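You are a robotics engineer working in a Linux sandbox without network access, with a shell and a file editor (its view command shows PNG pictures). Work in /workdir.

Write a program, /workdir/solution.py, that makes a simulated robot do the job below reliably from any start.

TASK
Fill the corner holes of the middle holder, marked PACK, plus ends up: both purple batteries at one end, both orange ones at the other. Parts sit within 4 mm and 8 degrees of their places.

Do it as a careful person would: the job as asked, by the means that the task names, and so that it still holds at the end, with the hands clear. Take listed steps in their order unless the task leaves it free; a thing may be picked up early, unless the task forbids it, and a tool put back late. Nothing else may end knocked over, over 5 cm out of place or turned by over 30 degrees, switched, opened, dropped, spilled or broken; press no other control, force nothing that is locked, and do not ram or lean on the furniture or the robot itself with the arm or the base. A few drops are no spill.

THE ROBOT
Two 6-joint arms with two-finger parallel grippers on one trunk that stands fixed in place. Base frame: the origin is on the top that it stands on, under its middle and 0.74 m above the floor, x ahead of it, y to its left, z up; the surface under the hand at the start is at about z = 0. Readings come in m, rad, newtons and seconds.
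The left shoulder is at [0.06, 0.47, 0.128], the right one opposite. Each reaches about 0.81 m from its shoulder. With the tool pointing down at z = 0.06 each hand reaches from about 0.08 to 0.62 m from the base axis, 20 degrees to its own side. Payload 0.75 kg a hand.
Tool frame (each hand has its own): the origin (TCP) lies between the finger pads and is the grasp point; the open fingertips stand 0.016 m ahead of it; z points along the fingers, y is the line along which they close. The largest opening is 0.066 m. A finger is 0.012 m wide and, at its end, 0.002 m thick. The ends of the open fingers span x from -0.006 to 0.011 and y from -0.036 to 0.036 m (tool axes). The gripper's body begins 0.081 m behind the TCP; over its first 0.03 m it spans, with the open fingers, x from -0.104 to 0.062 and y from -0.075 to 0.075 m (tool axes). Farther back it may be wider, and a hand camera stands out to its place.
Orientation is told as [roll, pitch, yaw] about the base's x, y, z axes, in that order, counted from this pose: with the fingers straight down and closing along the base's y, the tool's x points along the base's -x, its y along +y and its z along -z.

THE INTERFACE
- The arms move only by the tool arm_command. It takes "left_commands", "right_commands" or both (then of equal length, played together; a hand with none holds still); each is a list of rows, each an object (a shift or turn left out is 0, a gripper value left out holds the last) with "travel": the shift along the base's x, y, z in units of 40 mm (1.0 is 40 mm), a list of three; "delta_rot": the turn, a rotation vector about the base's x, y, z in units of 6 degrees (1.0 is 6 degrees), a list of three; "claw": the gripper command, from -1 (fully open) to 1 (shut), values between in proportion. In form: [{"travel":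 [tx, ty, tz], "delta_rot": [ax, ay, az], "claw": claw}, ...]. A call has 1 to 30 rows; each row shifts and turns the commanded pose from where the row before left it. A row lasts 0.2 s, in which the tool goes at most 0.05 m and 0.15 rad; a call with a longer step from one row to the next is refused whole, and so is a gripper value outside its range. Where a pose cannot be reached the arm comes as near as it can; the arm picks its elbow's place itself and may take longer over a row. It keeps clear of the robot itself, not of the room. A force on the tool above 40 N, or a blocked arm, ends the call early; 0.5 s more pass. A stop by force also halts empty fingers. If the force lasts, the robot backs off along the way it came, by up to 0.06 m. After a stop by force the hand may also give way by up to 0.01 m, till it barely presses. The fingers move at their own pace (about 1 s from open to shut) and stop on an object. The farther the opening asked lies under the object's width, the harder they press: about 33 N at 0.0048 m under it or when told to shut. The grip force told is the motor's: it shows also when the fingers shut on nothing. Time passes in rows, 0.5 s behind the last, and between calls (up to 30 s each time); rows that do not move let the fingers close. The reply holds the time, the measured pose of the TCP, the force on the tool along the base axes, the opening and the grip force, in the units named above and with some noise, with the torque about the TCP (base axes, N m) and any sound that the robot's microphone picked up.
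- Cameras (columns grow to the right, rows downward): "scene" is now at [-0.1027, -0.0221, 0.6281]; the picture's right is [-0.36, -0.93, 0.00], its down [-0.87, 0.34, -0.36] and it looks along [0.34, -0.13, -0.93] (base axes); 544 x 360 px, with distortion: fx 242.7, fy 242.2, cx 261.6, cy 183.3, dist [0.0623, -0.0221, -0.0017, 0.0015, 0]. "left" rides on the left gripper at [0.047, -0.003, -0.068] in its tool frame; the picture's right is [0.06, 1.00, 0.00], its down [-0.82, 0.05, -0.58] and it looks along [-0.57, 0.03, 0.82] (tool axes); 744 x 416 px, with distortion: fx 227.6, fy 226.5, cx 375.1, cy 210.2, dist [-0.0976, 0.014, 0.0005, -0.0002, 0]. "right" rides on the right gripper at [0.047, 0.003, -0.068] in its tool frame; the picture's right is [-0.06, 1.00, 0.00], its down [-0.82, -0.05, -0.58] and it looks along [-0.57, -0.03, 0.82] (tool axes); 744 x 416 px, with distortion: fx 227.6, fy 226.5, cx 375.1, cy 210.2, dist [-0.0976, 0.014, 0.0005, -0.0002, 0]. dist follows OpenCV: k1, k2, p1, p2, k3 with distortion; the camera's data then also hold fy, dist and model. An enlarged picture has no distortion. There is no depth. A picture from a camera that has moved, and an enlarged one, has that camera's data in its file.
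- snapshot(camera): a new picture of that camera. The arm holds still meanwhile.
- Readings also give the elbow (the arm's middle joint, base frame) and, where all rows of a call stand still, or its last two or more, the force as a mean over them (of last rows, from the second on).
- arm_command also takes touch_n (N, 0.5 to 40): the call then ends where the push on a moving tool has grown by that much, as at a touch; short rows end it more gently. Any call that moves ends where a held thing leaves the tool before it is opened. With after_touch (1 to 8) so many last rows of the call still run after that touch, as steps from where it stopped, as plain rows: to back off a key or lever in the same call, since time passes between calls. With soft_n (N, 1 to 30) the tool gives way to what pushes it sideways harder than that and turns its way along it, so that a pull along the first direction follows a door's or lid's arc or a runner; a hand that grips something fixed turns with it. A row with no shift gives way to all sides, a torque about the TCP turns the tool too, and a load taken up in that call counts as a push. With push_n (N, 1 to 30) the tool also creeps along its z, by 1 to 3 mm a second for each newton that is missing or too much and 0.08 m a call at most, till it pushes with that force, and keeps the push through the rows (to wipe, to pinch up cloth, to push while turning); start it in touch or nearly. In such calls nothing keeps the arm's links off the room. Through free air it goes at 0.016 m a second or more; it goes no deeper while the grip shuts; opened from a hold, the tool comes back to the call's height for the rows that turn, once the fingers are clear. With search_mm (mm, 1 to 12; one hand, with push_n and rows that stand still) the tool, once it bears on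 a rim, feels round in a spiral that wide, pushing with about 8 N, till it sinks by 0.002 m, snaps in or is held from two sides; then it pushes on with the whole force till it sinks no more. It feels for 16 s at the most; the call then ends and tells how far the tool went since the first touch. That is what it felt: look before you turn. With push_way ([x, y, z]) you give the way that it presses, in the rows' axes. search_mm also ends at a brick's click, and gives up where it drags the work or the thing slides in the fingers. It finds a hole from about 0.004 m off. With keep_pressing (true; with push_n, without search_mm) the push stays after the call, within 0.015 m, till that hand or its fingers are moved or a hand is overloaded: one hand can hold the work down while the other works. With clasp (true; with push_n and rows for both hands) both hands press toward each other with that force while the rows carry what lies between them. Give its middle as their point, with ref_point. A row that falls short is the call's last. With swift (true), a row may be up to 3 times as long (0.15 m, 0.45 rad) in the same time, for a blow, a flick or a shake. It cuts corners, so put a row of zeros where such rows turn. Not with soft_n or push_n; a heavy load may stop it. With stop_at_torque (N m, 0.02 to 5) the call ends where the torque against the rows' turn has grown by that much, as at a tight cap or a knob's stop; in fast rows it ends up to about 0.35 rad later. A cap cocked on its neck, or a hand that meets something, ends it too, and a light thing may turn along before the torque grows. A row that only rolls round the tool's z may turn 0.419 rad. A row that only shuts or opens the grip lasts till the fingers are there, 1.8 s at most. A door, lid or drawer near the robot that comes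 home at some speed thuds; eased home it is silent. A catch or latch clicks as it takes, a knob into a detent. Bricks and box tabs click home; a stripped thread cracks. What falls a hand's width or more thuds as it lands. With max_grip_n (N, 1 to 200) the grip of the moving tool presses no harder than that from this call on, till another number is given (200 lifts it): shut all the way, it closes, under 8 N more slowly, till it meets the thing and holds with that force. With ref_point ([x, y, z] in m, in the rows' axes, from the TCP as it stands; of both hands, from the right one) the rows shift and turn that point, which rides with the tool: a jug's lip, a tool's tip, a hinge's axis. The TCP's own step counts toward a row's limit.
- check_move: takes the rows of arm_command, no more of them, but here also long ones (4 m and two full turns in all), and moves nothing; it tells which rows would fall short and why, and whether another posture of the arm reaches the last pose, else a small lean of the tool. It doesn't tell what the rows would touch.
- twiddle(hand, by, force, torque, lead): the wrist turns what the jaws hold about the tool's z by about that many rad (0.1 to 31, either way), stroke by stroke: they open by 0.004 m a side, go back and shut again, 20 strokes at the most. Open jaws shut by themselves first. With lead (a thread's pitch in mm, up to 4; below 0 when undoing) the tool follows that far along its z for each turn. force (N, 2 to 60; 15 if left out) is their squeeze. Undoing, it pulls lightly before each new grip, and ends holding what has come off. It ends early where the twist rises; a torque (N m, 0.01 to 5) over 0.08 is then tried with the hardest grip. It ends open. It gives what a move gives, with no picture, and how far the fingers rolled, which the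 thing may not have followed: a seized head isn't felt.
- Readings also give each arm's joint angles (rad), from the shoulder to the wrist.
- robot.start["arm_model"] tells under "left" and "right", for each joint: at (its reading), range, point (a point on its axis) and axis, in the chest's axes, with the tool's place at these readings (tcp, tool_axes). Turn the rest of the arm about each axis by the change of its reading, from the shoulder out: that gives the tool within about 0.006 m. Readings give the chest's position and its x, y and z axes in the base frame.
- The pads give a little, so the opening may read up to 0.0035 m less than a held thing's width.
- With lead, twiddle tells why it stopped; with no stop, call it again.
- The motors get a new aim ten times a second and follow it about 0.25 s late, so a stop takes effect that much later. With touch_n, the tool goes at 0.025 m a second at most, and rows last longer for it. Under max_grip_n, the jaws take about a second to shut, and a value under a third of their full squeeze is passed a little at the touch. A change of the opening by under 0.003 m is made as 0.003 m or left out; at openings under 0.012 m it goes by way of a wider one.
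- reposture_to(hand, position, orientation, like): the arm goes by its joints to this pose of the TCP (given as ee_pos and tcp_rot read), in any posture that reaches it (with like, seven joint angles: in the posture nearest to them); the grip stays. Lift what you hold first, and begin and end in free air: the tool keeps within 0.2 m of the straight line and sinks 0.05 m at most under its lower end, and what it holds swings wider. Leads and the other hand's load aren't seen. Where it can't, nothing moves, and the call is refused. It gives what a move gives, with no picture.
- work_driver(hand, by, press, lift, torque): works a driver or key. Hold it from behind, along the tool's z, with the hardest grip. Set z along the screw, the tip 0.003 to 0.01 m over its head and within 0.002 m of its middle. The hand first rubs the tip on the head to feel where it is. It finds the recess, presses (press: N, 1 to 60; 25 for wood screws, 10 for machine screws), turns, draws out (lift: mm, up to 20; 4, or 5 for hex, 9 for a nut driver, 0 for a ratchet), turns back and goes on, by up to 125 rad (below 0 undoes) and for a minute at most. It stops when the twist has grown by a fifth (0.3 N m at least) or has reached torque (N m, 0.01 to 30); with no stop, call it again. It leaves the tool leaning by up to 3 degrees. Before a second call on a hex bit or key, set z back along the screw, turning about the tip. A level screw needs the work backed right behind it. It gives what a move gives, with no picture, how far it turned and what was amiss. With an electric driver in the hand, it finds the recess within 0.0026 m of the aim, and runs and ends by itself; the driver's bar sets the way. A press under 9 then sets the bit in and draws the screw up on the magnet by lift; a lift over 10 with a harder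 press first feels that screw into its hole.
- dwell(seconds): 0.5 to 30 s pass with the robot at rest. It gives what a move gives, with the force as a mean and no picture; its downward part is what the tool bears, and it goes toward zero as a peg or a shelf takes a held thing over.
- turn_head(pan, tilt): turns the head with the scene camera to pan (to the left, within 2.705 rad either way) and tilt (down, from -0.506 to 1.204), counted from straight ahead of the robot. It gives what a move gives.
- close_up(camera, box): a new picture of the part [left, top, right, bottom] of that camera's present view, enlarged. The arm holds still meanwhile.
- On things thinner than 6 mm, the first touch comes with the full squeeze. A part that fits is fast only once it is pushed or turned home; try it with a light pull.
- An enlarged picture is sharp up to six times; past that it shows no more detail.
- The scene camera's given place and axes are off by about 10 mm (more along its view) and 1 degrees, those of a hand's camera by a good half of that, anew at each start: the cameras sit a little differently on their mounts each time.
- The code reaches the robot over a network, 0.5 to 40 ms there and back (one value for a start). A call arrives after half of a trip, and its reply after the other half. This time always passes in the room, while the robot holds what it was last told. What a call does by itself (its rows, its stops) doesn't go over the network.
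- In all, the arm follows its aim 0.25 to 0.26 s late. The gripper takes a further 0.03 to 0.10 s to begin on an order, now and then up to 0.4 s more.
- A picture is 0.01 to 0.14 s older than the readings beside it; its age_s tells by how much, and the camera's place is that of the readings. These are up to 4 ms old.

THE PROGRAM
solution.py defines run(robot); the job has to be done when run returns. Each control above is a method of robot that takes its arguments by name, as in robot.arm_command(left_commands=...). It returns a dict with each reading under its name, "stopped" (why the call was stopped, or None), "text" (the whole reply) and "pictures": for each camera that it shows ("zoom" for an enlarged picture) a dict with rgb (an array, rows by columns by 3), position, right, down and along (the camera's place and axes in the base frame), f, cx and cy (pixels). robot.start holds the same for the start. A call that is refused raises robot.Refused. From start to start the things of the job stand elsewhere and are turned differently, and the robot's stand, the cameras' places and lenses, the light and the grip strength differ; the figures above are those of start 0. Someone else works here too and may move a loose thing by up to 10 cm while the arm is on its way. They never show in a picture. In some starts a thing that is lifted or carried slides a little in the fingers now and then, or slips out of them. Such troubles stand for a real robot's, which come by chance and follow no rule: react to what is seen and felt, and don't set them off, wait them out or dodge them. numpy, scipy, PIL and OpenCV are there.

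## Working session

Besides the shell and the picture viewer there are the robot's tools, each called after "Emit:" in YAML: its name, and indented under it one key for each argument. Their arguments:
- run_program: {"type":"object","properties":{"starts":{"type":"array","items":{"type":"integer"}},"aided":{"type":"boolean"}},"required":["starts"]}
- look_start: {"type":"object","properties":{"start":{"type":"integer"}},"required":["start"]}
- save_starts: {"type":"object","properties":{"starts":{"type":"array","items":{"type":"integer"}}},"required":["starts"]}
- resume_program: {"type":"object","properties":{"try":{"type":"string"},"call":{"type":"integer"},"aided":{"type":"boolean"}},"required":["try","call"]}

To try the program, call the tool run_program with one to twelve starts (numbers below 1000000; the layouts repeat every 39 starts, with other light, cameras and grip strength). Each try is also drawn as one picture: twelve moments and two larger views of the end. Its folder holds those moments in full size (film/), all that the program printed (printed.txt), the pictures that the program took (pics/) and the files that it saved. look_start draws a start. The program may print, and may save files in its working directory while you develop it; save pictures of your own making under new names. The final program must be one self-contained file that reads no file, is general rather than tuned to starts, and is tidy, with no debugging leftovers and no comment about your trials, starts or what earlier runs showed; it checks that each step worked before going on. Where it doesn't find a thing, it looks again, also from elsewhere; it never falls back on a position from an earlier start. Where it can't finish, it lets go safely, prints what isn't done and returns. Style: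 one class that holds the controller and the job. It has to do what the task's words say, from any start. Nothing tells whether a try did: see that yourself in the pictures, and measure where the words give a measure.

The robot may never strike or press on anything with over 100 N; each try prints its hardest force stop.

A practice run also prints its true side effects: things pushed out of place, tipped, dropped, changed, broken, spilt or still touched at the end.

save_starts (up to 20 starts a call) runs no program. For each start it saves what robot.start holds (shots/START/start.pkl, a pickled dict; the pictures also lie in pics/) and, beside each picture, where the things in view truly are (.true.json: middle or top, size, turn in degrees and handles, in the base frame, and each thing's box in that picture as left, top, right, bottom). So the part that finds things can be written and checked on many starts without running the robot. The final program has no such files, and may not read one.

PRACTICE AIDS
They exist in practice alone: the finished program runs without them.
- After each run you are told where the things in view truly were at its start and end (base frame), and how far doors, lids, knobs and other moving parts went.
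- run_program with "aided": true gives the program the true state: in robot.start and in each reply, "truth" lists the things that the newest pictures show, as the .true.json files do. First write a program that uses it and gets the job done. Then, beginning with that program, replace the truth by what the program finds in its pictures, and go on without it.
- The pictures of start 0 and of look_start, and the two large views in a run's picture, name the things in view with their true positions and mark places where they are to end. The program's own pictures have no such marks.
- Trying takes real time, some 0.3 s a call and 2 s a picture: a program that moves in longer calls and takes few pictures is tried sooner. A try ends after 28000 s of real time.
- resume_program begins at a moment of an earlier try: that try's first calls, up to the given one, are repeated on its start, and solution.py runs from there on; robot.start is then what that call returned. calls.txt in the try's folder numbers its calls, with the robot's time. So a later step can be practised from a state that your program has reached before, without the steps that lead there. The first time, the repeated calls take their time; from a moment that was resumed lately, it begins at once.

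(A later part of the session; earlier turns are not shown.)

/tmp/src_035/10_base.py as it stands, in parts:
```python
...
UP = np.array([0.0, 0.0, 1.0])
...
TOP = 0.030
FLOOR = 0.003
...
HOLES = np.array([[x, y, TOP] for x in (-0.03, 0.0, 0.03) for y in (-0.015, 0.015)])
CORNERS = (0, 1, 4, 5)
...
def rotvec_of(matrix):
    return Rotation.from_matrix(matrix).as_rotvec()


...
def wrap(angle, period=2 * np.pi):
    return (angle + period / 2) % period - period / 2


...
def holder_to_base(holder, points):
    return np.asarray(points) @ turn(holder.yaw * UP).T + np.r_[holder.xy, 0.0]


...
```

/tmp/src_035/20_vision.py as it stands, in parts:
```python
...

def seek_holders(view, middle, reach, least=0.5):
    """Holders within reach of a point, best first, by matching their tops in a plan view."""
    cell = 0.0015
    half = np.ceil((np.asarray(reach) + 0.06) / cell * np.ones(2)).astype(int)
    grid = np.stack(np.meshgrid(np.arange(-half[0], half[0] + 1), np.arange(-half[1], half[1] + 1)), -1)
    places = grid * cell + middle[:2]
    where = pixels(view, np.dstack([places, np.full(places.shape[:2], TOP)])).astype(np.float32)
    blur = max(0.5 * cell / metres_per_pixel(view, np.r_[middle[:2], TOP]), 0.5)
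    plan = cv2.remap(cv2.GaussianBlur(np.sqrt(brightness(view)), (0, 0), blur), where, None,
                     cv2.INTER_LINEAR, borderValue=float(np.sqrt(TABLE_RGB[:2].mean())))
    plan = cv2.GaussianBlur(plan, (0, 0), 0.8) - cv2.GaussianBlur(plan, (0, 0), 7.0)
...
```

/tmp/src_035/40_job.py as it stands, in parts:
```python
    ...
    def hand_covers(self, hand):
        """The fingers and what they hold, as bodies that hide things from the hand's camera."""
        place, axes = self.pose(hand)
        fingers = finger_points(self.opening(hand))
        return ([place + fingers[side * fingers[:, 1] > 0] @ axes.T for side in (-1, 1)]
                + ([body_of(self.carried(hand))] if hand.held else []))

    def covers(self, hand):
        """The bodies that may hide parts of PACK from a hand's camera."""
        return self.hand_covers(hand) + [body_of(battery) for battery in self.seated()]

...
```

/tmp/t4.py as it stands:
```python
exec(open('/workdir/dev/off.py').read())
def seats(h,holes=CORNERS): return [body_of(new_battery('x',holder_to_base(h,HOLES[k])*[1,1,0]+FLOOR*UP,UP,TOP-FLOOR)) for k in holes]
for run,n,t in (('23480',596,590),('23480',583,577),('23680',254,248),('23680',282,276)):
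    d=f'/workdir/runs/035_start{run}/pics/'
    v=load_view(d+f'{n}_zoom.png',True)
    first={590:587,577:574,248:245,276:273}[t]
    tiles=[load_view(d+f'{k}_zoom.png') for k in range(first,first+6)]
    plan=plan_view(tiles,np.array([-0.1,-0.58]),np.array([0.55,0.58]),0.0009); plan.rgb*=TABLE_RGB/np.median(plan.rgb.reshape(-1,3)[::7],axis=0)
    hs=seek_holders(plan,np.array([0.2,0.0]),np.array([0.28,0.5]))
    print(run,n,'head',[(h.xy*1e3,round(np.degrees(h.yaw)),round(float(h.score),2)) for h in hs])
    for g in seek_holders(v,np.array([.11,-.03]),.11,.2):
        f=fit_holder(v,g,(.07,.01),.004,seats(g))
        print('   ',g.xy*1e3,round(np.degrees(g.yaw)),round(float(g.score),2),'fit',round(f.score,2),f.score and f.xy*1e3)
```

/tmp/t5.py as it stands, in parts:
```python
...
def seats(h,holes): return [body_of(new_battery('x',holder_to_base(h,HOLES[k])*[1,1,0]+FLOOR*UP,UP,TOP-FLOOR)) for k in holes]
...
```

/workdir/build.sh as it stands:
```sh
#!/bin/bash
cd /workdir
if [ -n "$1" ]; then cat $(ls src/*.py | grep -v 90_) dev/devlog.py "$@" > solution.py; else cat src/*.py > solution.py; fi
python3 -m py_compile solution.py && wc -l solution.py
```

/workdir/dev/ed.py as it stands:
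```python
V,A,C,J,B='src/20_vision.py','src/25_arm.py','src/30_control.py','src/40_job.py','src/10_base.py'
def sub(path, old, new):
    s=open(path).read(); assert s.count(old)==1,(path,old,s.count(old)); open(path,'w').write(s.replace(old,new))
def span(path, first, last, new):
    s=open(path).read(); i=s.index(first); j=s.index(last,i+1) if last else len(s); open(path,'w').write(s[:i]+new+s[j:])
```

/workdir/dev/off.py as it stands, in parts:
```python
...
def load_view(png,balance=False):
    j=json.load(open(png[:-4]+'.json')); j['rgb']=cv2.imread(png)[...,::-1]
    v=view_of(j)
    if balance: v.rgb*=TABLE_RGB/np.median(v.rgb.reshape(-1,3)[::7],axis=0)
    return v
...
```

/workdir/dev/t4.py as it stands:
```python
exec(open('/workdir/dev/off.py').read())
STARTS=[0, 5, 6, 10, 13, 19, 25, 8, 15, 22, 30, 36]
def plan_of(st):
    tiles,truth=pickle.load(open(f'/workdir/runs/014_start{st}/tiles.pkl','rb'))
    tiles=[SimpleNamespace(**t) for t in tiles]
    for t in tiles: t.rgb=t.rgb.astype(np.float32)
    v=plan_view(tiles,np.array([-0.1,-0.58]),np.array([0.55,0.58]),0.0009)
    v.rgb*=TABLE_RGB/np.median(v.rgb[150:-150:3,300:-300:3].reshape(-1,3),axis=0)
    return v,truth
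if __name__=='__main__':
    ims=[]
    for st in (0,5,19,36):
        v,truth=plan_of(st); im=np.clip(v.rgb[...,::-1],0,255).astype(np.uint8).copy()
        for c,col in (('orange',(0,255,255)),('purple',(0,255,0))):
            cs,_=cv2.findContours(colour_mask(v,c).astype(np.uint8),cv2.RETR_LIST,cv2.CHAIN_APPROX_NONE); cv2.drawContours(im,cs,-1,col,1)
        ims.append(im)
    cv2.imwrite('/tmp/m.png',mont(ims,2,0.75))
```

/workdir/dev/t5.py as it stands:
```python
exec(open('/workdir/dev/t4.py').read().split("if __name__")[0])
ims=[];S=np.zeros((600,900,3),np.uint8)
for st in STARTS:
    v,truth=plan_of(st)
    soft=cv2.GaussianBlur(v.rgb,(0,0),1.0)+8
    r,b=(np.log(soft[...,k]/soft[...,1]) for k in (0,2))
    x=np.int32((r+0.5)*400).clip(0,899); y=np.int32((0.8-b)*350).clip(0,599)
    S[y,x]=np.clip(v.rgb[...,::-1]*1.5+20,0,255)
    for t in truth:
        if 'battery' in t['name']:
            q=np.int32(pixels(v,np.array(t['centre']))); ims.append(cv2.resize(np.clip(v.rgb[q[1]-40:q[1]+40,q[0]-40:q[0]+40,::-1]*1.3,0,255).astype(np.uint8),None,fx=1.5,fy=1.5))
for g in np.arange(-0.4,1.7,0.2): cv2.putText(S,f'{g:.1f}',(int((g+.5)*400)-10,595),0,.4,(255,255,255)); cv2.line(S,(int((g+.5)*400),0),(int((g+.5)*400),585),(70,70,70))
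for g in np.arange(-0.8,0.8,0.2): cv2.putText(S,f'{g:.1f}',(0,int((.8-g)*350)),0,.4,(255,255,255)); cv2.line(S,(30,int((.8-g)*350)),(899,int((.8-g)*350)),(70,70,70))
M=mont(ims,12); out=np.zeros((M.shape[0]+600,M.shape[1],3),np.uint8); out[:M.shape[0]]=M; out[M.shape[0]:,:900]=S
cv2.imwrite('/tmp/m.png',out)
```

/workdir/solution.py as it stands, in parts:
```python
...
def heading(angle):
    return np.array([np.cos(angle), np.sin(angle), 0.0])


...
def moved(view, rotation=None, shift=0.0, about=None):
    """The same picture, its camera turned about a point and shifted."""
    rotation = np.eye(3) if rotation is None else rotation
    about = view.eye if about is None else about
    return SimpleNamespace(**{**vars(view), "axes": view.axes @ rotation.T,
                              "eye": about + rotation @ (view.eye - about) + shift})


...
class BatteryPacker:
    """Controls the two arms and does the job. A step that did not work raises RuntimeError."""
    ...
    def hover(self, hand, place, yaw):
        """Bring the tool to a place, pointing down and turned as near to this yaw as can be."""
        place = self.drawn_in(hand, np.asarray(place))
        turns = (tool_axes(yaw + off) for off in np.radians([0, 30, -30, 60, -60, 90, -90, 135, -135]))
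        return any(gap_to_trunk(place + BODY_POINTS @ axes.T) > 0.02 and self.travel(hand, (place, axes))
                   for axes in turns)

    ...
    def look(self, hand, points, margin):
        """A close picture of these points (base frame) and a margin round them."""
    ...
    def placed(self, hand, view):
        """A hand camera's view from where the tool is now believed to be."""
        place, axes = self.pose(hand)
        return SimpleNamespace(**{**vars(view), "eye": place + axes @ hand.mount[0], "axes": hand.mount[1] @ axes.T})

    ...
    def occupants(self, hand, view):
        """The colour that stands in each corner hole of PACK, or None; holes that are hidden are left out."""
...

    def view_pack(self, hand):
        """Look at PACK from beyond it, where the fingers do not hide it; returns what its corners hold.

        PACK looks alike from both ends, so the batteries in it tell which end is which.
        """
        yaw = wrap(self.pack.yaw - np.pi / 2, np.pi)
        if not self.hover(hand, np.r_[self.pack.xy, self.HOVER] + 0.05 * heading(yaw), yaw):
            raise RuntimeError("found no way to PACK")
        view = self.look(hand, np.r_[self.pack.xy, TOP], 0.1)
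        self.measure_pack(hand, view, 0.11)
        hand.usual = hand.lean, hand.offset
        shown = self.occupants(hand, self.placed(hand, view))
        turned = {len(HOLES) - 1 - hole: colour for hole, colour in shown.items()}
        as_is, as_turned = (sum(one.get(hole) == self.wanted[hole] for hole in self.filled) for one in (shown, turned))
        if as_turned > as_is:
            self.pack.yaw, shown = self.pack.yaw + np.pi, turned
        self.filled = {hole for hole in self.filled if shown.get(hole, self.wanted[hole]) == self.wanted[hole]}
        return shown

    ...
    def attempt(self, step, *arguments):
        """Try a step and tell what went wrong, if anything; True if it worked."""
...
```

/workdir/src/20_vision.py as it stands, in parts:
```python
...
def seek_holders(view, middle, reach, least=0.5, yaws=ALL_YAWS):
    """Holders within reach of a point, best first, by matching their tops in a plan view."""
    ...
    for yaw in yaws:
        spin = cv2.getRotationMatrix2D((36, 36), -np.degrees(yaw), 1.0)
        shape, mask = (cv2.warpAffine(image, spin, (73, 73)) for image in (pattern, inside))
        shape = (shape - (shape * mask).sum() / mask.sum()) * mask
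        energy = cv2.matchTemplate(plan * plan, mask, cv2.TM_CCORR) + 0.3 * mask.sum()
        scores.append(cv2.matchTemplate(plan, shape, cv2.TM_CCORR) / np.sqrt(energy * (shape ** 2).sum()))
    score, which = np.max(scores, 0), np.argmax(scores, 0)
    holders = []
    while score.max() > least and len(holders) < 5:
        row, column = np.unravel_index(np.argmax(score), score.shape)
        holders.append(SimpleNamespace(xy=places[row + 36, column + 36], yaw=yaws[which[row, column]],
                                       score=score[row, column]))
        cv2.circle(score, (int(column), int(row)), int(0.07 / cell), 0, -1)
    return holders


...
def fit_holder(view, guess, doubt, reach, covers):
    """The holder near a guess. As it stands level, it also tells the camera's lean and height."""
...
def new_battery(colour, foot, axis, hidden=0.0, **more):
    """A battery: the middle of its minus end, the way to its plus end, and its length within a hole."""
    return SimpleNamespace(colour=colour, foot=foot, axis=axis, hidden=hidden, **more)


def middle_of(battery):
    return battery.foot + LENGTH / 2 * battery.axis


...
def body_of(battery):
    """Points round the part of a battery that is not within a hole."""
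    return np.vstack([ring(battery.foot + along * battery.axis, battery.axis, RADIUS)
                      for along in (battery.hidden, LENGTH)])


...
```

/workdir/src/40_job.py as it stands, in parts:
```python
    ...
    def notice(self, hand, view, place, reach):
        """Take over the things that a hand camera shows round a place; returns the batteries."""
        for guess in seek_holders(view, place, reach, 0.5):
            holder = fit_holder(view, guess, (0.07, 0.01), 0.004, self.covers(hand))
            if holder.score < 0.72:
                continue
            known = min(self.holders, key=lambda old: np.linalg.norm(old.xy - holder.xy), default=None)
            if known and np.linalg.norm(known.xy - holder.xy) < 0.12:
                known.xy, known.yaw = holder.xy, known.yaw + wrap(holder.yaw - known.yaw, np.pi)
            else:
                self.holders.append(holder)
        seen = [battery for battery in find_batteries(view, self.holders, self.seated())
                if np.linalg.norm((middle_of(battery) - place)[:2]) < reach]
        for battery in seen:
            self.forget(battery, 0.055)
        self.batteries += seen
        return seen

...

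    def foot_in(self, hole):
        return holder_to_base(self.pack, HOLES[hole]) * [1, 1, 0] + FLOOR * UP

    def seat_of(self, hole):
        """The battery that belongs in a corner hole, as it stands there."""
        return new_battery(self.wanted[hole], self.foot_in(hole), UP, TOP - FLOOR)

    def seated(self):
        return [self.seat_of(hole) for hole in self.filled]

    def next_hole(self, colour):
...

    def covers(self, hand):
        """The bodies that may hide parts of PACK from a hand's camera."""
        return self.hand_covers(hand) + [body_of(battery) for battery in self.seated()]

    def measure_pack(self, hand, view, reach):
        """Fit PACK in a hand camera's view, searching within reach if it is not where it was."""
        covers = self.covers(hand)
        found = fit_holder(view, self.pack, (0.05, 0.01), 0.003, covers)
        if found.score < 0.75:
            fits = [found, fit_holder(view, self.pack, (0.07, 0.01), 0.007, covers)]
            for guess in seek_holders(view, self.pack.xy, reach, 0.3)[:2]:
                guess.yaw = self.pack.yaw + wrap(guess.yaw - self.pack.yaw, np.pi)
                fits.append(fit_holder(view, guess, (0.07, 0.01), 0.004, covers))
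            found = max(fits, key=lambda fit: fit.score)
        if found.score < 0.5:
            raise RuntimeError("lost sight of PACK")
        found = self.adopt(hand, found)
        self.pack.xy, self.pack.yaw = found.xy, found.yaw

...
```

```bash
cd /workdir && cp /tmp/src_035/20_vision.py src/20_vision.py && cat > /tmp/e7.py <<'EOF'
exec(open('dev/ed.py').read())
sub(V,'''def seek_holders(view, middle, reach, least=0.5):
    """Holders within reach of a point, best first, by matching their tops in a plan view."""
''','''def seek_holders(view, middle, reach, least=0.5, apart=0.07):
    """Likely holders within reach of a point and apart from each other, best first, by matching their tops."""
''')
sub(V,"len(holders) < 5:","len(holders) < 12:")
sub(V,"int(0.07 / cell)","int(apart / cell)")
sub(V,'''def middle_of(battery):''','''def in_hole(colour, holder, hole):
    """A battery as it stands in one of a holder's holes."""
    return new_battery(colour, holder_to_base(holder, HOLES[hole]) * [1, 1, 0] + FLOOR * UP, UP, TOP - FLOOR)


def middle_of(battery):''')
sub(J,'''    def foot_in(self, hole):
        return holder_to_base(self.pack, HOLES[hole]) * [1, 1, 0] + FLOOR * UP

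    def seat_of(self, hole):
        """The battery that belongs in a corner hole, as it stands there."""
        return new_battery(self.wanted[hole], self.foot_in(hole), UP, TOP - FLOOR)
''','''    def seat_of(self, hole):
        """The battery that belongs in a corner hole, as it stands there."""
        return in_hole(self.wanted[hole], self.pack, hole)

    def foot_in(self, hole):
        return self.seat_of(hole).foot
''')
span(J,"    def covers(self, hand):","        if found.score < 0.5:\n            raise RuntimeError(\"lost sight of PACK\")",'''    def covers(self, hand, pack):
        """The bodies that may hide parts of PACK from a hand's camera, if PACK stands so."""
        return self.hand_covers(hand) + [body_of(in_hole(self.wanted[hole], pack, hole)) for hole in self.filled]

    def measure_pack(self, hand, view, reach):
        """Fit PACK in a hand camera's view, searching within reach if it is not where it was."""
        found = fit_holder(view, self.pack, (0.05, 0.01), 0.003, self.covers(hand, self.pack))
        if found.score < 0.75:
            fits = [found, fit_holder(view, self.pack, (0.07, 0.01), 0.007, self.covers(hand, self.pack))]
            for guess in seek_holders(view, self.pack.xy, reach, 0.25, 0.012):
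                guess.yaw = self.pack.yaw + wrap(guess.yaw - self.pack.yaw, np.pi)
                fits.append(fit_holder(view, guess, (0.07, 0.01), 0.004, self.covers(hand, guess)))
            found = max(fits, key=lambda fit: fit.score)
''')
sub(J,"fit_holder(view, guess, (0.07, 0.01), 0.004, self.covers(hand))\n            if holder","fit_holder(view, guess, (0.07, 0.01), 0.004, self.covers(hand, self.pack))\n            if holder")
sub(J,"for guess in seek_holders(view, place, reach, 0.5):","for guess in seek_holders(view, place, reach):")
EOF
python3 /tmp/e7.py && ./build.sh && cat > /tmp/t6.py <<'EOF'
exec(open('/tmp/t5.py').read().split('Y0=')[0])
def one(x):
    f,xy,yaw,filled,_=x; v=load_view(f[:-5]+'.png',True); out=[]
    gs=seek_holders(v,xy+[.02,-.015],.11,.25,.012)
    for g in gs: g.yaw=yaw+wrap(g.yaw-yaw,np.pi)
    fits=[fit_holder(v,g,(.07,.01),.004,seats(g,filled)) for g in gs]
    good=[(i,round(float(r.score),2)) for i,r in enumerate(fits) if r.score>0 and np.linalg.norm(r.xy-xy)<.007]
    bad=max([r.score for r in fits if r.score>0 and np.linalg.norm(r.xy-xy)>=.007],default=0)
    return len(filled),good[:1],round(float(bad),2)
r=pickle.load(open('/tmp/packviews.pkl','rb'))
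d='/workdir/runs/035_start'
r+=[(d+'23480/pics/596_zoom.json',np.array([.118,-.05]),np.pi/2,CORNERS,0),(d+'23680/pics/254_zoom.json',np.array([.113,-.004]),np.pi/2,CORNERS,0)]
with Pool() as p: o=p.map(one,r)
for n in (0,1,2,3,4): print(n,[x[1:] for x in o if x[0]==n])
EOF
python3 /tmp/t6.py
```

```text
1616 solution.py
0 [([(0, 1.0)], 0.62), ([(0, 1.0)], 0.54), ([(0, 1.0)], 0.62), ([(0, 1.0)], 0.6), ([(0, 1.0)], 0.62), ([(0, 1.0)], 0.64), ([(0, 1.0)], 0.62), ([(0, 1.0)], 0.64), ([(0, 1.0)], 0.53), ([(0, 1.0)], 0.64), ([(0, 1.0)], 0.59)]
1 [([(0, 1.0)], 0.51), ([(0, 1.0)], 0.58), ([(0, 1.0)], 0.51), ([(0, 0.91)], 0.4), ([(0, 1.0)], 0.58), ([(0, 1.0)], 0.6), ([(0, 1.0)], 0.42), ([(0, 0.99)], 0.6), ([(0, 1.0)], 0.61), ([(0, 1.0)], 0.58), ([(0, 1.0)], 0.55), ([(0, 1.0)], 0.56), ([(0, 1.0)], 0.48)]
2 [([(0, 1.0)], 0.64), ([(0, 1.0)], 0.56), ([(0, 1.0)], 0.57), ([(2, 0.9)], 0.27), ([(0, 1.0)], 0.3), ([(0, 1.0)], 0.58), ([(0, 1.0)], 0.59), ([(0, 1.0)], 0.57), ([(0, 1.0)], 0.63), ([(0, 1.0)], 0.56)]
3 [([(0, 1.0)], 0.46), ([(0, 1.0)], 0.47), ([(0, 1.0)], 0.49), ([(0, 1.0)], 0.49), ([(0, 1.0)], 0.48), ([(0, 1.0)], 0.51), ([(0, 0.98)], 0.53), ([(0, 1.0)], 0.45), ([(0, 1.0)], 0.54), ([(0, 1.0)], 0.43)]
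4 [([(0, 1.0)], 0.37), ([(0, 1.0)], 0.38), ([(2, 1.0)], 0.32), ([(0, 1.0)], 0.38), ([(0, 1.0)], 0.34), ([(0, 1.0)], 0.4), ([(0, 1.0)], 0.36), ([], 1.0), ([], 0.33)]
```

```bash
cd /workdir && cat > /tmp/t7.py <<'EOF'
exec(open('/tmp/t5.py').read().split('Y0=')[0])
d='/workdir/runs/035_start'
for f in ('23480/pics/596','23680/pics/254','23680/pics/268','23680/pics/282'):
    v=load_view(d+f+'_zoom.png',True)
    gs=seek_holders(v,np.array([.116,-.02]),.11,.25,.012)
    print(f,[(tuple((g.xy*1e3).round().tolist()),round(np.degrees(g.yaw)),round(float(g.score),2),round(float(fit_holder(v,g,(.07,.01),.004,seats(g,CORNERS)).score),2)) for g in gs])
    best=max((fit_holder(v,g,(.07,.01),.007,seats(g,CORNERS)) for g in [SimpleNamespace(xy=np.array([x,y]),yaw=np.pi/2) for x in np.arange(.1,.14,.008) for y in np.arange(-.06,.02,.008)]),key=lambda r:r.score)
    print('   GT',best.xy*1e3,np.degrees(best.yaw),best.score,(best.view.eye-v.eye)*1e3,np.degrees(rotvec_of(best.view.axes.T@v.axes)))
EOF
python3 /tmp/t7.py
```

```text
23480/pics/596 [((125.0, -78.0), 174, 0.54, 0.28), ((95.0, -74.0), 174, 0.54, 0.37), ((109.0, -91.0), 84, 0.53, 0.23), ((110.0, -62.0), 90, 0.53, 1.0), ((96.0, -48.0), 0, 0.38, 0.27), ((142.0, -65.0), 78, 0.38, 0.24), ((126.0, -48.0), 0, 0.38, 0.33), ((136.0, -94.0), 78, 0.37, 0.1), ((112.0, -34.0), 90, 0.36, 0.22), ((154.0, -83.0), 168, 0.35, 0.06), ((80.0, -89.0), 84, 0.34, 0.13), ((84.0, -56.0), 66, 0.34, 0.26)]
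   GT [110.86 -62.14] 88.57987584948374 1.0 [-3.74 -5.05 -3.95] [ 1.61 -1.19  0.  ]
23680/pics/254 [((131.0, -35.0), 0, 0.44, 0.28), ((114.0, -48.0), 84, 0.42, 0.22), ((104.0, -37.0), 6, 0.39, 0.35), ((118.0, -18.0), 84, 0.38, 0.24), ((202.0, -132.0), 108, 0.34, 0.06), ((232.0, 43.0), 18, 0.33, 0.04), ((196.0, -113.0), 108, 0.32, 0.04), ((196.0, 96.0), 72, 0.32, 0.05), ((92.0, -52.0), 42, 0.32, 0.11), ((184.0, 52.0), 72, 0.3, 0.08), ((191.0, 80.0), 72, 0.3, 0.04), ((110.0, 7.0), 102, 0.3, 0.12)]
   GT [117.13 -22.72] 92.61147164655777 1.0 [-2.2  -7.95 16.19] [ 2.68 -0.74 -0.  ]
23680/pics/268 [((131.0, -35.0), 0, 0.44, 0.27), ((114.0, -48.0), 84, 0.42, 0.18), ((104.0, -37.0), 6, 0.42, 0.33), ((118.0, -18.0), 84, 0.39, 0.27), ((233.0, 43.0), 18, 0.34, 0.08), ((198.0, -132.0), 108, 0.33, 0.06), ((197.0, 97.0), 72, 0.33, 0.06), ((194.0, -116.0), 108, 0.32, 0.04), ((192.0, 80.0), 72, 0.31, 0.03), ((184.0, 52.0), 72, 0.31, 0.07), ((92.0, -53.0), 42, 0.31, 0.12), ((110.0, 6.0), 102, 0.31, 0.18)]
   GT [116.97 -22.9 ] 92.62913860669603 1.0 [-1.69 -8.38 16.47] [ 2.77 -0.56 -0.  ]
23680/pics/282 [((130.0, -35.0), 0, 0.43, 0.33), ((113.0, -48.0), 84, 0.42, 0.17), ((104.0, -37.0), 6, 0.41, 0.33), ((118.0, -18.0), 84, 0.38, 0.16), ((198.0, -137.0), 108, 0.34, 0.05), ((230.0, 37.0), 18, 0.33, 0.06), ((196.0, 96.0), 72, 0.33, 0.05), ((194.0, -122.0), 108, 0.32, 0.04), ((92.0, -53.0), 42, 0.31, 0.09), ((110.0, 6.0), 102, 0.31, 0.14), ((94.0, -11.0), 42, 0.31, 0.31), ((190.0, 74.0), 72, 0.31, 0.04)]
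   GT [116.84 -22.91] 92.62142333645225 1.0 [-2.37 -8.35 16.49] [ 2.78 -0.79 -0.  ]
```

```bash
cd /workdir && cat > /tmp/e8.py <<'EOF'
exec(open('dev/ed.py').read())
span(J,"    def measure_pack(self","        if found.score < 0.5:\n            raise RuntimeError(\"lost sight of PACK\")",'''    def pack_fits(self, hand, view, reach):
        """Fits of PACK: first where it was, then anywhere within reach, at last from other camera heights."""
        yield fit_holder(view, self.pack, (0.05, 0.01), 0.003, self.covers(hand, self.pack))
        yield fit_holder(view, self.pack, (0.07, 0.01), 0.007, self.covers(hand, self.pack))
        for raised in (0.0, 0.012, -0.012):
            seen_from = moved(view, shift=raised * UP)
            for guess in seek_holders(seen_from, self.pack.xy, reach, 0.25, 0.012):
                guess.yaw = self.pack.yaw + wrap(guess.yaw - self.pack.yaw, np.pi)
                yield fit_holder(seen_from, guess, (0.07, 0.01), 0.005, self.covers(hand, guess))

    def measure_pack(self, hand, view, reach):
        """Fit PACK in a hand camera's view, and take over what the fit tells."""
        found = SimpleNamespace(score=0.0)
        for fit in self.pack_fits(hand, view, reach):
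            found = fit if fit.score > found.score else found
            if found.score > 0.75:
                break
''')
EOF
python3 /tmp/e8.py && ./build.sh && cat > /tmp/t8.py <<'EOF'
exec(open('/workdir/solution.py').read()); exec(open('/workdir/dev/off.py').read())
from multiprocessing import Pool
import time
cv2.setNumThreads(1)
def one(x):
    f,xy,yaw,filled,_=x; v=load_view(f[:-5]+'.png',True); out=[]; rng=np.random.default_rng(len(f)+int(xy[0]*1e6))
    for k in range(3):
        s=BatteryPacker.__new__(BatteryPacker); s.hand_covers=lambda h:[]; s.adopt=lambda h,f:f
        s.wanted={k:'purple' for k in CORNERS}; s.filled=set(filled)
        s.pack=SimpleNamespace(xy=xy+rng.uniform(-.03,.03,2),yaw=yaw+rng.uniform(-.1,.1))
        t=time.time()
        try: s.measure_pack(None,moved(v,shift=rng.uniform(-.008,.008)*UP),.11); e=np.linalg.norm(s.pack.xy-xy); out.append('.' if e<.008 and abs(s.pack.yaw-yaw)<.1 else 'X')
        except RuntimeError: out.append('?')
    return len(filled),''.join(out),time.time()-t
r=pickle.load(open('/tmp/packviews.pkl','rb'))
d='/workdir/runs/035_start'
r+=[(d+'23480/pics/596_zoom.json',np.array([.111,-.062]),np.pi/2,CORNERS,0),(d+'23680/pics/254_zoom.json',np.array([.117,-.023]),np.pi/2,CORNERS,0),(d+'23680/pics/268_zoom.json',np.array([.117,-.023]),np.pi/2,CORNERS,0)]
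with Pool() as p: o=p.map(one,r)
for n in (0,1,2,3,4): print(n,' '.join(x[1] for x in o if x[0]==n),round(max(x[2] for x in o if x[0]==n),1))
EOF
python3 /tmp/t8.py
```

```text
1624 solution.py
0 ... ... ... ... ... ... ... ... ... ... ... 0.1
1 ... ... ... ... ... ... ... ... ... ... ... ... ... 0.1
2 ... ... ... ... ... ... ... ... ... ... 0.1
3 ... ... ... ... ... ... ... ... ... ... 0.1
4 ... ... ... ... ... ... ... ... ... ... 0.1
```

```bash
cd /workdir && cat > /tmp/e9.py <<'EOF'
exec(open('dev/ed.py').read())
span(J,"    def view_pack(self","        turned = {len(HOLES)",'''    def look_over_pack(self, hand):
        """Measure PACK from beyond it, where the fingers do not hide it, or else from higher up."""
        yaw = wrap(self.pack.yaw - np.pi / 2, np.pi)
        for beyond, height, margin in ((0.05, self.HOVER, 0.1), (0.08, self.HOVER + 0.04, 0.17)):
            if self.hover(hand, np.r_[self.pack.xy, height] + beyond * heading(yaw), yaw):
                view = self.look(hand, np.r_[self.pack.xy, TOP], margin)
                if self.attempt(self.measure_pack, hand, view, 0.11):
                    hand.usual = hand.lean, hand.offset
                    return self.placed(hand, view)
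        raise RuntimeError("did not get a view of PACK")

    def view_pack(self, hand):
        """What the corners of PACK hold. It looks alike from both ends, so they also tell which end is which."""
        shown = self.occupants(hand, self.look_over_pack(hand))
''')
EOF
python3 /tmp/e9.py && ./build.sh && awk 'length>120{print FILENAME": "FNR": "length}' solution.py; rm -rf /tmp/src_036; cp -r src /tmp/src_036
```

```text
1626 solution.py
```

Emit:
run_program:
  starts: [23880,23920,23960,24000,24040,24080,24120,24160,24200,24240,24280,24320]

```text
start 23880: the program ran to its end; ended at 202 s after 217 calls; force stops 0; side effects: none; picture: runs/036_start23880/film.png
truly, at the start (base frame, m): purple battery middle [0.111, -0.068, 0.056], turned -70.0 degrees; purple battery middle [0.245, -0.188, 0.025], turned 167.0 degrees; orange battery middle [0.003, 0.164, 0.025], turned -20.0 degrees; orange battery middle [0.238, 0.024, 0.025], turned 159.0 degrees; small stock bin middle [0.5, 0.23, 0.035], turned -93.0 degrees; pack holder middle [0.11, -0.05, 0.015], turned -90.0 degrees; lithium rack middle [0.11, 0.21, 0.015], turned -90.0 degrees; alkaline rack middle [0.11, -0.31, 0.015], turned -90.0 degrees; small stock bin middle [0.5, 0.37, 0.035], turned -88.0 degrees
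truly, at the end (base frame, m): purple battery middle [0.123, -0.077, 0.028], turned -67.0 degrees; purple battery middle [0.093, -0.077, 0.028], turned 170.0 degrees; orange battery middle [0.092, -0.017, 0.028], turned -12.0 degrees; orange battery middle [0.122, -0.016, 0.028], turned 163.0 degrees; small stock bin middle [0.5, 0.37, 0.035], turned -88.0 degrees; alkaline rack middle [0.11, -0.31, 0.015], turned -90.0 degrees; small stock bin middle [0.5, 0.23, 0.035], turned -93.0 degrees; lithium rack middle [0.11, 0.21, 0.015], turned -90.0 degrees
Done: all four corner holes of PACK hold their batteries, plus ends up.

start 23920: the program ran to its end; ended at 191 s after 213 calls; force stops 0; side effects: none; picture: runs/036_start23920/film.png
truly, at the start (base frame, m): purple battery middle [0.111, -0.068, 0.056], turned -70.0 degrees; purple battery middle [0.048, -0.22, 0.025], turned -98.0 degrees; orange battery middle [0.3, 0.162, 0.025], turned -43.0 degrees; orange battery middle [0.039, -0.085, 0.025], turned -63.0 degrees; small stock bin middle [0.5, 0.37, 0.035], turned -88.0 degrees; small stock bin middle [0.5, 0.23, 0.035], turned -93.0 degrees; alkaline rack middle [0.11, -0.31, 0.015], turned -90.0 degrees; lithium rack middle [0.11, 0.21, 0.015], turned -90.0 degrees; pack holder middle [0.11, -0.05, 0.015], turned -90.0 degrees
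truly, at the end (base frame, m): purple battery middle [0.128, -0.084, 0.028], turned -68.0 degrees; purple battery middle [0.099, -0.083, 0.028], turned -82.0 degrees; orange battery middle [0.099, -0.023, 0.028], turned -44.0 degrees; orange battery middle [0.129, -0.022, 0.028], turned -19.0 degrees; small stock bin middle [0.5, 0.37, 0.035], turned -88.0 degrees; alkaline rack middle [0.11, -0.31, 0.015], turned -90.0 degrees; small stock bin middle [0.5, 0.23, 0.035], turned -93.0 degrees; lithium rack middle [0.11, 0.21, 0.015], turned -90.0 degrees
Done: all four corner holes of PACK hold their batteries, plus ends up.

start 23960: the program ran to its end; ended at 201 s after 221 calls; force stops 0; side effects: none; picture: runs/036_start23960/film.png
truly, at the start (base frame, m): purple battery middle [0.111, -0.068, 0.056], turned -70.0 degrees; purple battery middle [0.219, -0.055, 0.025], turned 54.0 degrees; orange battery middle [0.243, 0.164, 0.025], turned 23.0 degrees; orange battery middle [0.021, 0.199, 0.025], turned -85.0 degrees; pack holder middle [0.11, -0.05, 0.015], turned -90.0 degrees; small stock bin middle [0.5, 0.23, 0.035], turned -93.0 degrees; small stock bin middle [0.5, 0.37, 0.035], turned -88.0 degrees; lithium rack middle [0.11, 0.21, 0.015], turned -90.0 degrees; alkaline rack middle [0.11, -0.31, 0.015], turned -90.0 degrees
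truly, at the end (base frame, m): purple battery middle [0.127, -0.08, 0.028], turned -65.0 degrees; purple battery middle [0.096, -0.083, 0.028], turned 60.0 degrees; orange battery middle [0.12, -0.02, 0.028], turned 31.0 degrees; orange battery middle [0.091, -0.023, 0.028], turned -78.0 degrees; small stock bin middle [0.5, 0.37, 0.035], turned -88.0 degrees; alkaline rack middle [0.11, -0.31, 0.015], turned -90.0 degrees; small stock bin middle [0.5, 0.23, 0.035], turned -93.0 degrees; lithium rack middle [0.11, 0.21, 0.015], turned -90.0 degrees
Done: all four corner holes of PACK hold their batteries, plus ends up.

start 24000: the program ran to its end; ended at 196 s after 225 calls; force stops 0; side effects: none; picture: runs/036_start24000/film.png
truly, at the start (base frame, m): purple battery middle [0.111, 0.032, 0.056], turned -70.0 degrees; purple battery middle [0.188, -0.225, 0.025], turned -176.0 degrees; orange battery middle [0.211, 0.325, 0.025], turned -142.0 degrees; orange battery middle [0.182, 0.068, 0.025], turned -110.0 degrees; small stock bin middle [0.5, 0.33, 0.035], turned -93.0 degrees; pack holder middle [0.11, 0.05, 0.015], turned -90.0 degrees; small stock bin middle [0.5, 0.47, 0.035], turned -88.0 degrees; alkaline rack middle [0.11, -0.21, 0.015], turned -90.0 degrees; lithium rack middle [0.11, 0.31, 0.015], turned -90.0 degrees
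truly, at the end (base frame, m): purple battery middle [0.119, 0.022, 0.028], turned -67.0 degrees; purple battery middle [0.088, 0.023, 0.028], turned -174.0 degrees; orange battery middle [0.089, 0.083, 0.028], turned -141.0 degrees; orange battery middle [0.119, 0.082, 0.028], turned -110.0 degrees; small stock bin middle [0.5, 0.47, 0.035], turned -88.0 degrees; small stock bin middle [0.5, 0.33, 0.035], turned -93.0 degrees; lithium rack middle [0.11, 0.31, 0.015], turned -90.0 degrees; alkaline rack middle [0.11, -0.21, 0.015], turned -90.0 degrees
Done: all four corner holes of PACK hold their batteries, plus ends up.

start 24040: the program ran to its end; ended at 204 s after 227 calls; force stops 0; side effects: none; picture: runs/036_start24040/film.png
truly, at the start (base frame, m): purple battery middle [0.111, -0.018, 0.056], turned -70.0 degrees; purple battery middle [0.03, -0.231, 0.025], turned -93.0 degrees; orange battery middle [0.213, 0.216, 0.025], turned -130.0 degrees; orange battery middle [0.033, 0.218, 0.025], turned 6.0 degrees; pack holder middle [0.11, 0.0, 0.015], turned -90.0 degrees; lithium rack middle [0.11, 0.26, 0.015], turned -90.0 degrees; small stock bin middle [0.5, 0.28, 0.035], turned -93.0 degrees; alkaline rack middle [0.11, -0.26, 0.015], turned -90.0 degrees; small stock bin middle [0.5, 0.42, 0.035], turned -88.0 degrees
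truly, at the end (base frame, m): purple battery middle [0.116, -0.031, 0.028], turned -68.0 degrees; purple battery middle [0.086, -0.031, 0.028], turned -93.0 degrees; orange battery middle [0.114, 0.029, 0.028], turned -133.0 degrees; orange battery middle [0.085, 0.028, 0.028], turned 7.0 degrees; small stock bin middle [0.5, 0.42, 0.035], turned -88.0 degrees; small stock bin middle [0.5, 0.28, 0.035], turned -93.0 degrees; lithium rack middle [0.11, 0.26, 0.015], turned -90.0 degrees; alkaline rack middle [0.11, -0.26, 0.015], turned -90.0 degrees
Done: all four corner holes of PACK hold their batteries, plus ends up.

start 24080: the program ran to its end; ended at 222 s after 241 calls; force stops 0; side effects: none; picture: runs/036_start24080/film.png
truly, at the start (base frame, m): purple battery middle [0.111, -0.068, 0.056], turned -70.0 degrees; purple battery middle [0.042, -0.257, 0.025], turned 81.0 degrees; orange battery middle [0.283, 0.269, 0.025], turned 122.0 degrees; orange battery middle [0.109, 0.071, 0.025], turned -161.0 degrees; pack holder middle [0.11, -0.05, 0.015], turned -90.0 degrees; lithium rack middle [0.11, 0.21, 0.015], turned -90.0 degrees; alkaline rack middle [0.11, -0.31, 0.015], turned -90.0 degrees; small stock bin middle [0.5, 0.23, 0.035], turned -93.0 degrees; small stock bin middle [0.5, 0.37, 0.035], turned -88.0 degrees
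truly, at the end (base frame, m): purple battery middle [0.124, -0.081, 0.028], turned -66.0 degrees; purple battery middle [0.094, -0.078, 0.028], turned 76.0 degrees; orange battery middle [0.128, -0.02, 0.028], turned 140.0 degrees; orange battery middle [0.098, -0.019, 0.028], turned -157.0 degrees; small stock bin middle [0.5, 0.37, 0.035], turned -88.0 degrees; alkaline rack middle [0.11, -0.31, 0.015], turned -90.0 degrees; small stock bin middle [0.5, 0.23, 0.035], turned -93.0 degrees; lithium rack middle [0.11, 0.21, 0.015], turned -90.0 degrees
Done: all four corner holes of PACK hold their batteries, plus ends up.

start 24120: the program ran to its end; ended at 211 s after 229 calls; force stops 0; side effects: none; picture: runs/036_start24120/film.png
truly, at the start (base frame, m): purple battery middle [0.111, -0.068, 0.056], turned -70.0 degrees; purple battery middle [0.143, -0.201, 0.025], turned 111.0 degrees; orange battery middle [-0.001, 0.308, 0.025], turned -27.0 degrees; orange battery middle [0.183, 0.131, 0.025], turned -12.0 degrees; pack holder middle [0.11, -0.05, 0.015], turned -90.0 degrees; lithium rack middle [0.11, 0.21, 0.015], turned -90.0 degrees; small stock bin middle [0.5, 0.23, 0.035], turned -93.0 degrees; small stock bin middle [0.5, 0.37, 0.035], turned -88.0 degrees; alkaline rack middle [0.11, -0.31, 0.015], turned -90.0 degrees
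truly, at the end (base frame, m): purple battery middle [0.132, -0.078, 0.028], turned -68.0 degrees; purple battery middle [0.101, -0.078, 0.028], turned 111.0 degrees; orange battery middle [0.101, -0.018, 0.028], turned -42.0 degrees; orange battery middle [0.131, -0.017, 0.028], turned -10.0 degrees; small stock bin middle [0.5, 0.37, 0.035], turned -88.0 degrees; alkaline rack middle [0.11, -0.31, 0.015], turned -90.0 degrees; small stock bin middle [0.5, 0.23, 0.035], turned -93.0 degrees; lithium rack middle [0.11, 0.21, 0.015], turned -90.0 degrees
Done: all four corner holes of PACK hold their batteries, plus ends up.

start 24160: the program ran to its end; ended at 243 s after 265 calls; force stops 0; side effects: none; picture: runs/036_start24160/film.png
truly, at the start (base frame, m): purple battery middle [0.111, -0.068, 0.056], turned -70.0 degrees; purple battery middle [0.219, -0.028, 0.025], turned -171.0 degrees; orange battery middle [0.027, 0.277, 0.025], turned -33.0 degrees; orange battery middle [0.066, 0.342, 0.025], turned 23.0 degrees; alkaline rack middle [0.11, -0.31, 0.015], turned -90.0 degrees; lithium rack middle [0.11, 0.21, 0.015], turned -90.0 degrees; small stock bin middle [0.5, 0.37, 0.035], turned -88.0 degrees; small stock bin middle [0.5, 0.23, 0.035], turned -93.0 degrees
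truly, at the end (base frame, m): purple battery middle [0.117, -0.077, 0.028], turned -67.0 degrees; purple battery middle [0.087, -0.076, 0.028], turned -170.0 degrees; orange battery middle [0.088, -0.016, 0.028], turned -34.0 degrees; orange battery middle [0.118, -0.016, 0.028], turned 147.0 degrees; small stock bin middle [0.5, 0.37, 0.035], turned -88.0 degrees; alkaline rack middle [0.11, -0.31, 0.015], turned -90.0 degrees; small stock bin middle [0.5, 0.23, 0.035], turned -93.0 degrees; lithium rack middle [0.11, 0.21, 0.015], turned -90.0 degrees
Done: all four corner holes of PACK hold their batteries, plus ends up.

start 24200: the program ran to its end; ended at 205 s after 225 calls; force stops 0; side effects: none; picture: runs/036_start24200/film.png
truly, at the start (base frame, m): purple battery middle [0.111, -0.068, 0.056], turned -70.0 degrees; purple battery middle [0.222, -0.15, 0.025], turned 20.0 degrees; orange battery middle [0.037, 0.26, 0.025], turned 140.0 degrees; orange battery middle [0.13, 0.098, 0.025], turned -95.0 degrees; small stock bin middle [0.5, 0.23, 0.035], turned -93.0 degrees; pack holder middle [0.11, -0.05, 0.015], turned -90.0 degrees; lithium rack middle [0.11, 0.21, 0.015], turned -90.0 degrees; small stock bin middle [0.5, 0.37, 0.035], turned -88.0 degrees; alkaline rack middle [0.11, -0.31, 0.015], turned -90.0 degrees
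truly, at the end (base frame, m): purple battery middle [0.123, -0.078, 0.028], turned -66.0 degrees; purple battery middle [0.093, -0.077, 0.028], turned 22.0 degrees; orange battery middle [0.125, -0.018, 0.028], turned 138.0 degrees; orange battery middle [0.095, -0.018, 0.028], turned -98.0 degrees; small stock bin middle [0.5, 0.37, 0.035], turned -88.0 degrees; alkaline rack middle [0.11, -0.31, 0.015], turned -90.0 degrees; small stock bin middle [0.5, 0.23, 0.035], turned -93.0 degrees; lithium rack middle [0.11, 0.21, 0.015], turned -90.0 degrees
Done: all four corner holes of PACK hold their batteries, plus ends up.

start 24240: the program ran to its end; ended at 198 s after 219 calls; force stops 0; side effects: none; picture: runs/036_start24240/film.png
truly, at the start (base frame, m): purple battery middle [0.111, -0.068, 0.056], turned -70.0 degrees; purple battery middle [0.073, -0.2, 0.025], turned 45.0 degrees; orange battery middle [0.13, 0.113, 0.025], turned 79.0 degrees; orange battery middle [0.103, -0.134, 0.025], turned -73.0 degrees; small stock bin middle [0.5, 0.37, 0.035], turned -88.0 degrees; small stock bin middle [0.5, 0.23, 0.035], turned -93.0 degrees; alkaline rack middle [0.11, -0.31, 0.015], turned -90.0 degrees
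truly, at the end (base frame, m): purple battery middle [0.128, -0.083, 0.028], turned -70.0 degrees; purple battery middle [0.098, -0.083, 0.028], turned -29.0 degrees; orange battery middle [0.127, -0.022, 0.028], turned 79.0 degrees; orange battery middle [0.097, -0.022, 0.028], turned -133.0 degrees; small stock bin middle [0.5, 0.37, 0.035], turned -88.0 degrees; alkaline rack middle [0.11, -0.31, 0.015], turned -90.0 degrees; small stock bin middle [0.5, 0.23, 0.035], turned -93.0 degrees; lithium rack middle [0.11, 0.21, 0.015], turned -90.0 degrees
Done: all four corner holes of PACK hold their batteries, plus ends up.

start 24280: the program ran to its end; ended at 204 s after 233 calls; force stops 0; side effects: none; picture: runs/036_start24280/film.png
truly, at the start (base frame, m): purple battery middle [0.111, 0.032, 0.056], turned -70.0 degrees; purple battery middle [0.227, 0.035, 0.025], turned 88.0 degrees; orange battery middle [0.136, 0.152, 0.025], turned -105.0 degrees; orange battery middle [0.205, 0.435, 0.025], turned 30.0 degrees; lithium rack middle [0.11, 0.31, 0.015], turned -90.0 degrees; small stock bin middle [0.5, 0.33, 0.035], turned -93.0 degrees; small stock bin middle [0.5, 0.47, 0.035], turned -88.0 degrees; alkaline rack middle [0.11, -0.21, 0.015], turned -90.0 degrees; pack holder middle [0.11, 0.05, 0.015], turned -90.0 degrees
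truly, at the end (base frame, m): purple battery middle [0.117, 0.021, 0.028], turned -70.0 degrees; purple battery middle [0.086, 0.022, 0.028], turned 89.0 degrees; orange battery middle [0.087, 0.081, 0.028], turned -106.0 degrees; orange battery middle [0.116, 0.082, 0.028], turned 27.0 degrees; small stock bin middle [0.5, 0.47, 0.035], turned -88.0 degrees; small stock bin middle [0.5, 0.33, 0.035], turned -93.0 degrees; lithium rack middle [0.11, 0.31, 0.015], turned -90.0 degrees; alkaline rack middle [0.11, -0.21, 0.015], turned -90.0 degrees
Done: all four corner holes of PACK hold their batteries, plus ends up.

start 24320: the program ran to its end; ended at 208 s after 233 calls; force stops 0; side effects: none; picture: runs/036_start24320/film.png
truly, at the start (base frame, m): purple battery middle [0.111, -0.068, 0.056], turned -70.0 degrees; purple battery middle [0.114, -0.198, 0.025], turned -95.0 degrees; orange battery middle [0.034, 0.252, 0.025], turned -3.0 degrees; orange battery middle [0.306, 0.032, 0.025], turned 70.0 degrees; small stock bin middle [0.5, 0.23, 0.035], turned -93.0 degrees; lithium rack middle [0.11, 0.21, 0.015], turned -90.0 degrees; pack holder middle [0.11, -0.05, 0.015], turned -90.0 degrees; alkaline rack middle [0.11, -0.31, 0.015], turned -90.0 degrees; small stock bin middle [0.5, 0.37, 0.035], turned -88.0 degrees
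truly, at the end (base frame, m): purple battery middle [0.118, -0.078, 0.028], turned -69.0 degrees; purple battery middle [0.088, -0.079, 0.028], turned -101.0 degrees; orange battery middle [0.087, -0.018, 0.028], turned -8.0 degrees; orange battery middle [0.117, -0.018, 0.028], turned 64.0 degrees; small stock bin middle [0.5, 0.37, 0.035], turned -88.0 degrees; alkaline rack middle [0.11, -0.31, 0.015], turned -90.0 degrees; small stock bin middle [0.5, 0.23, 0.035], turned -93.0 degrees; lithium rack middle [0.11, 0.21, 0.015], turned -90.0 degrees
Done: all four corner holes of PACK hold their batteries, plus ends up.
```

```bash
cd /workdir && ls && wc -l solution.py && cp solution.py /tmp/solution_final_check.py && ./build.sh && cmp solution.py /tmp/solution_final_check.py && echo same; ls runs | tail -15
```

```text
__pycache__
build.sh
dev
mont.py
pics
runs
shots
solution.py
src
start0
1626 solution.py
1626 solution.py
same
035_start23760
035_start23800
035_start23840
036_start23880
036_start23920
036_start23960
036_start24000
036_start24040
036_start24080
036_start24120
036_start24160
036_start24200
036_start24240
036_start24280
036_start24320
```

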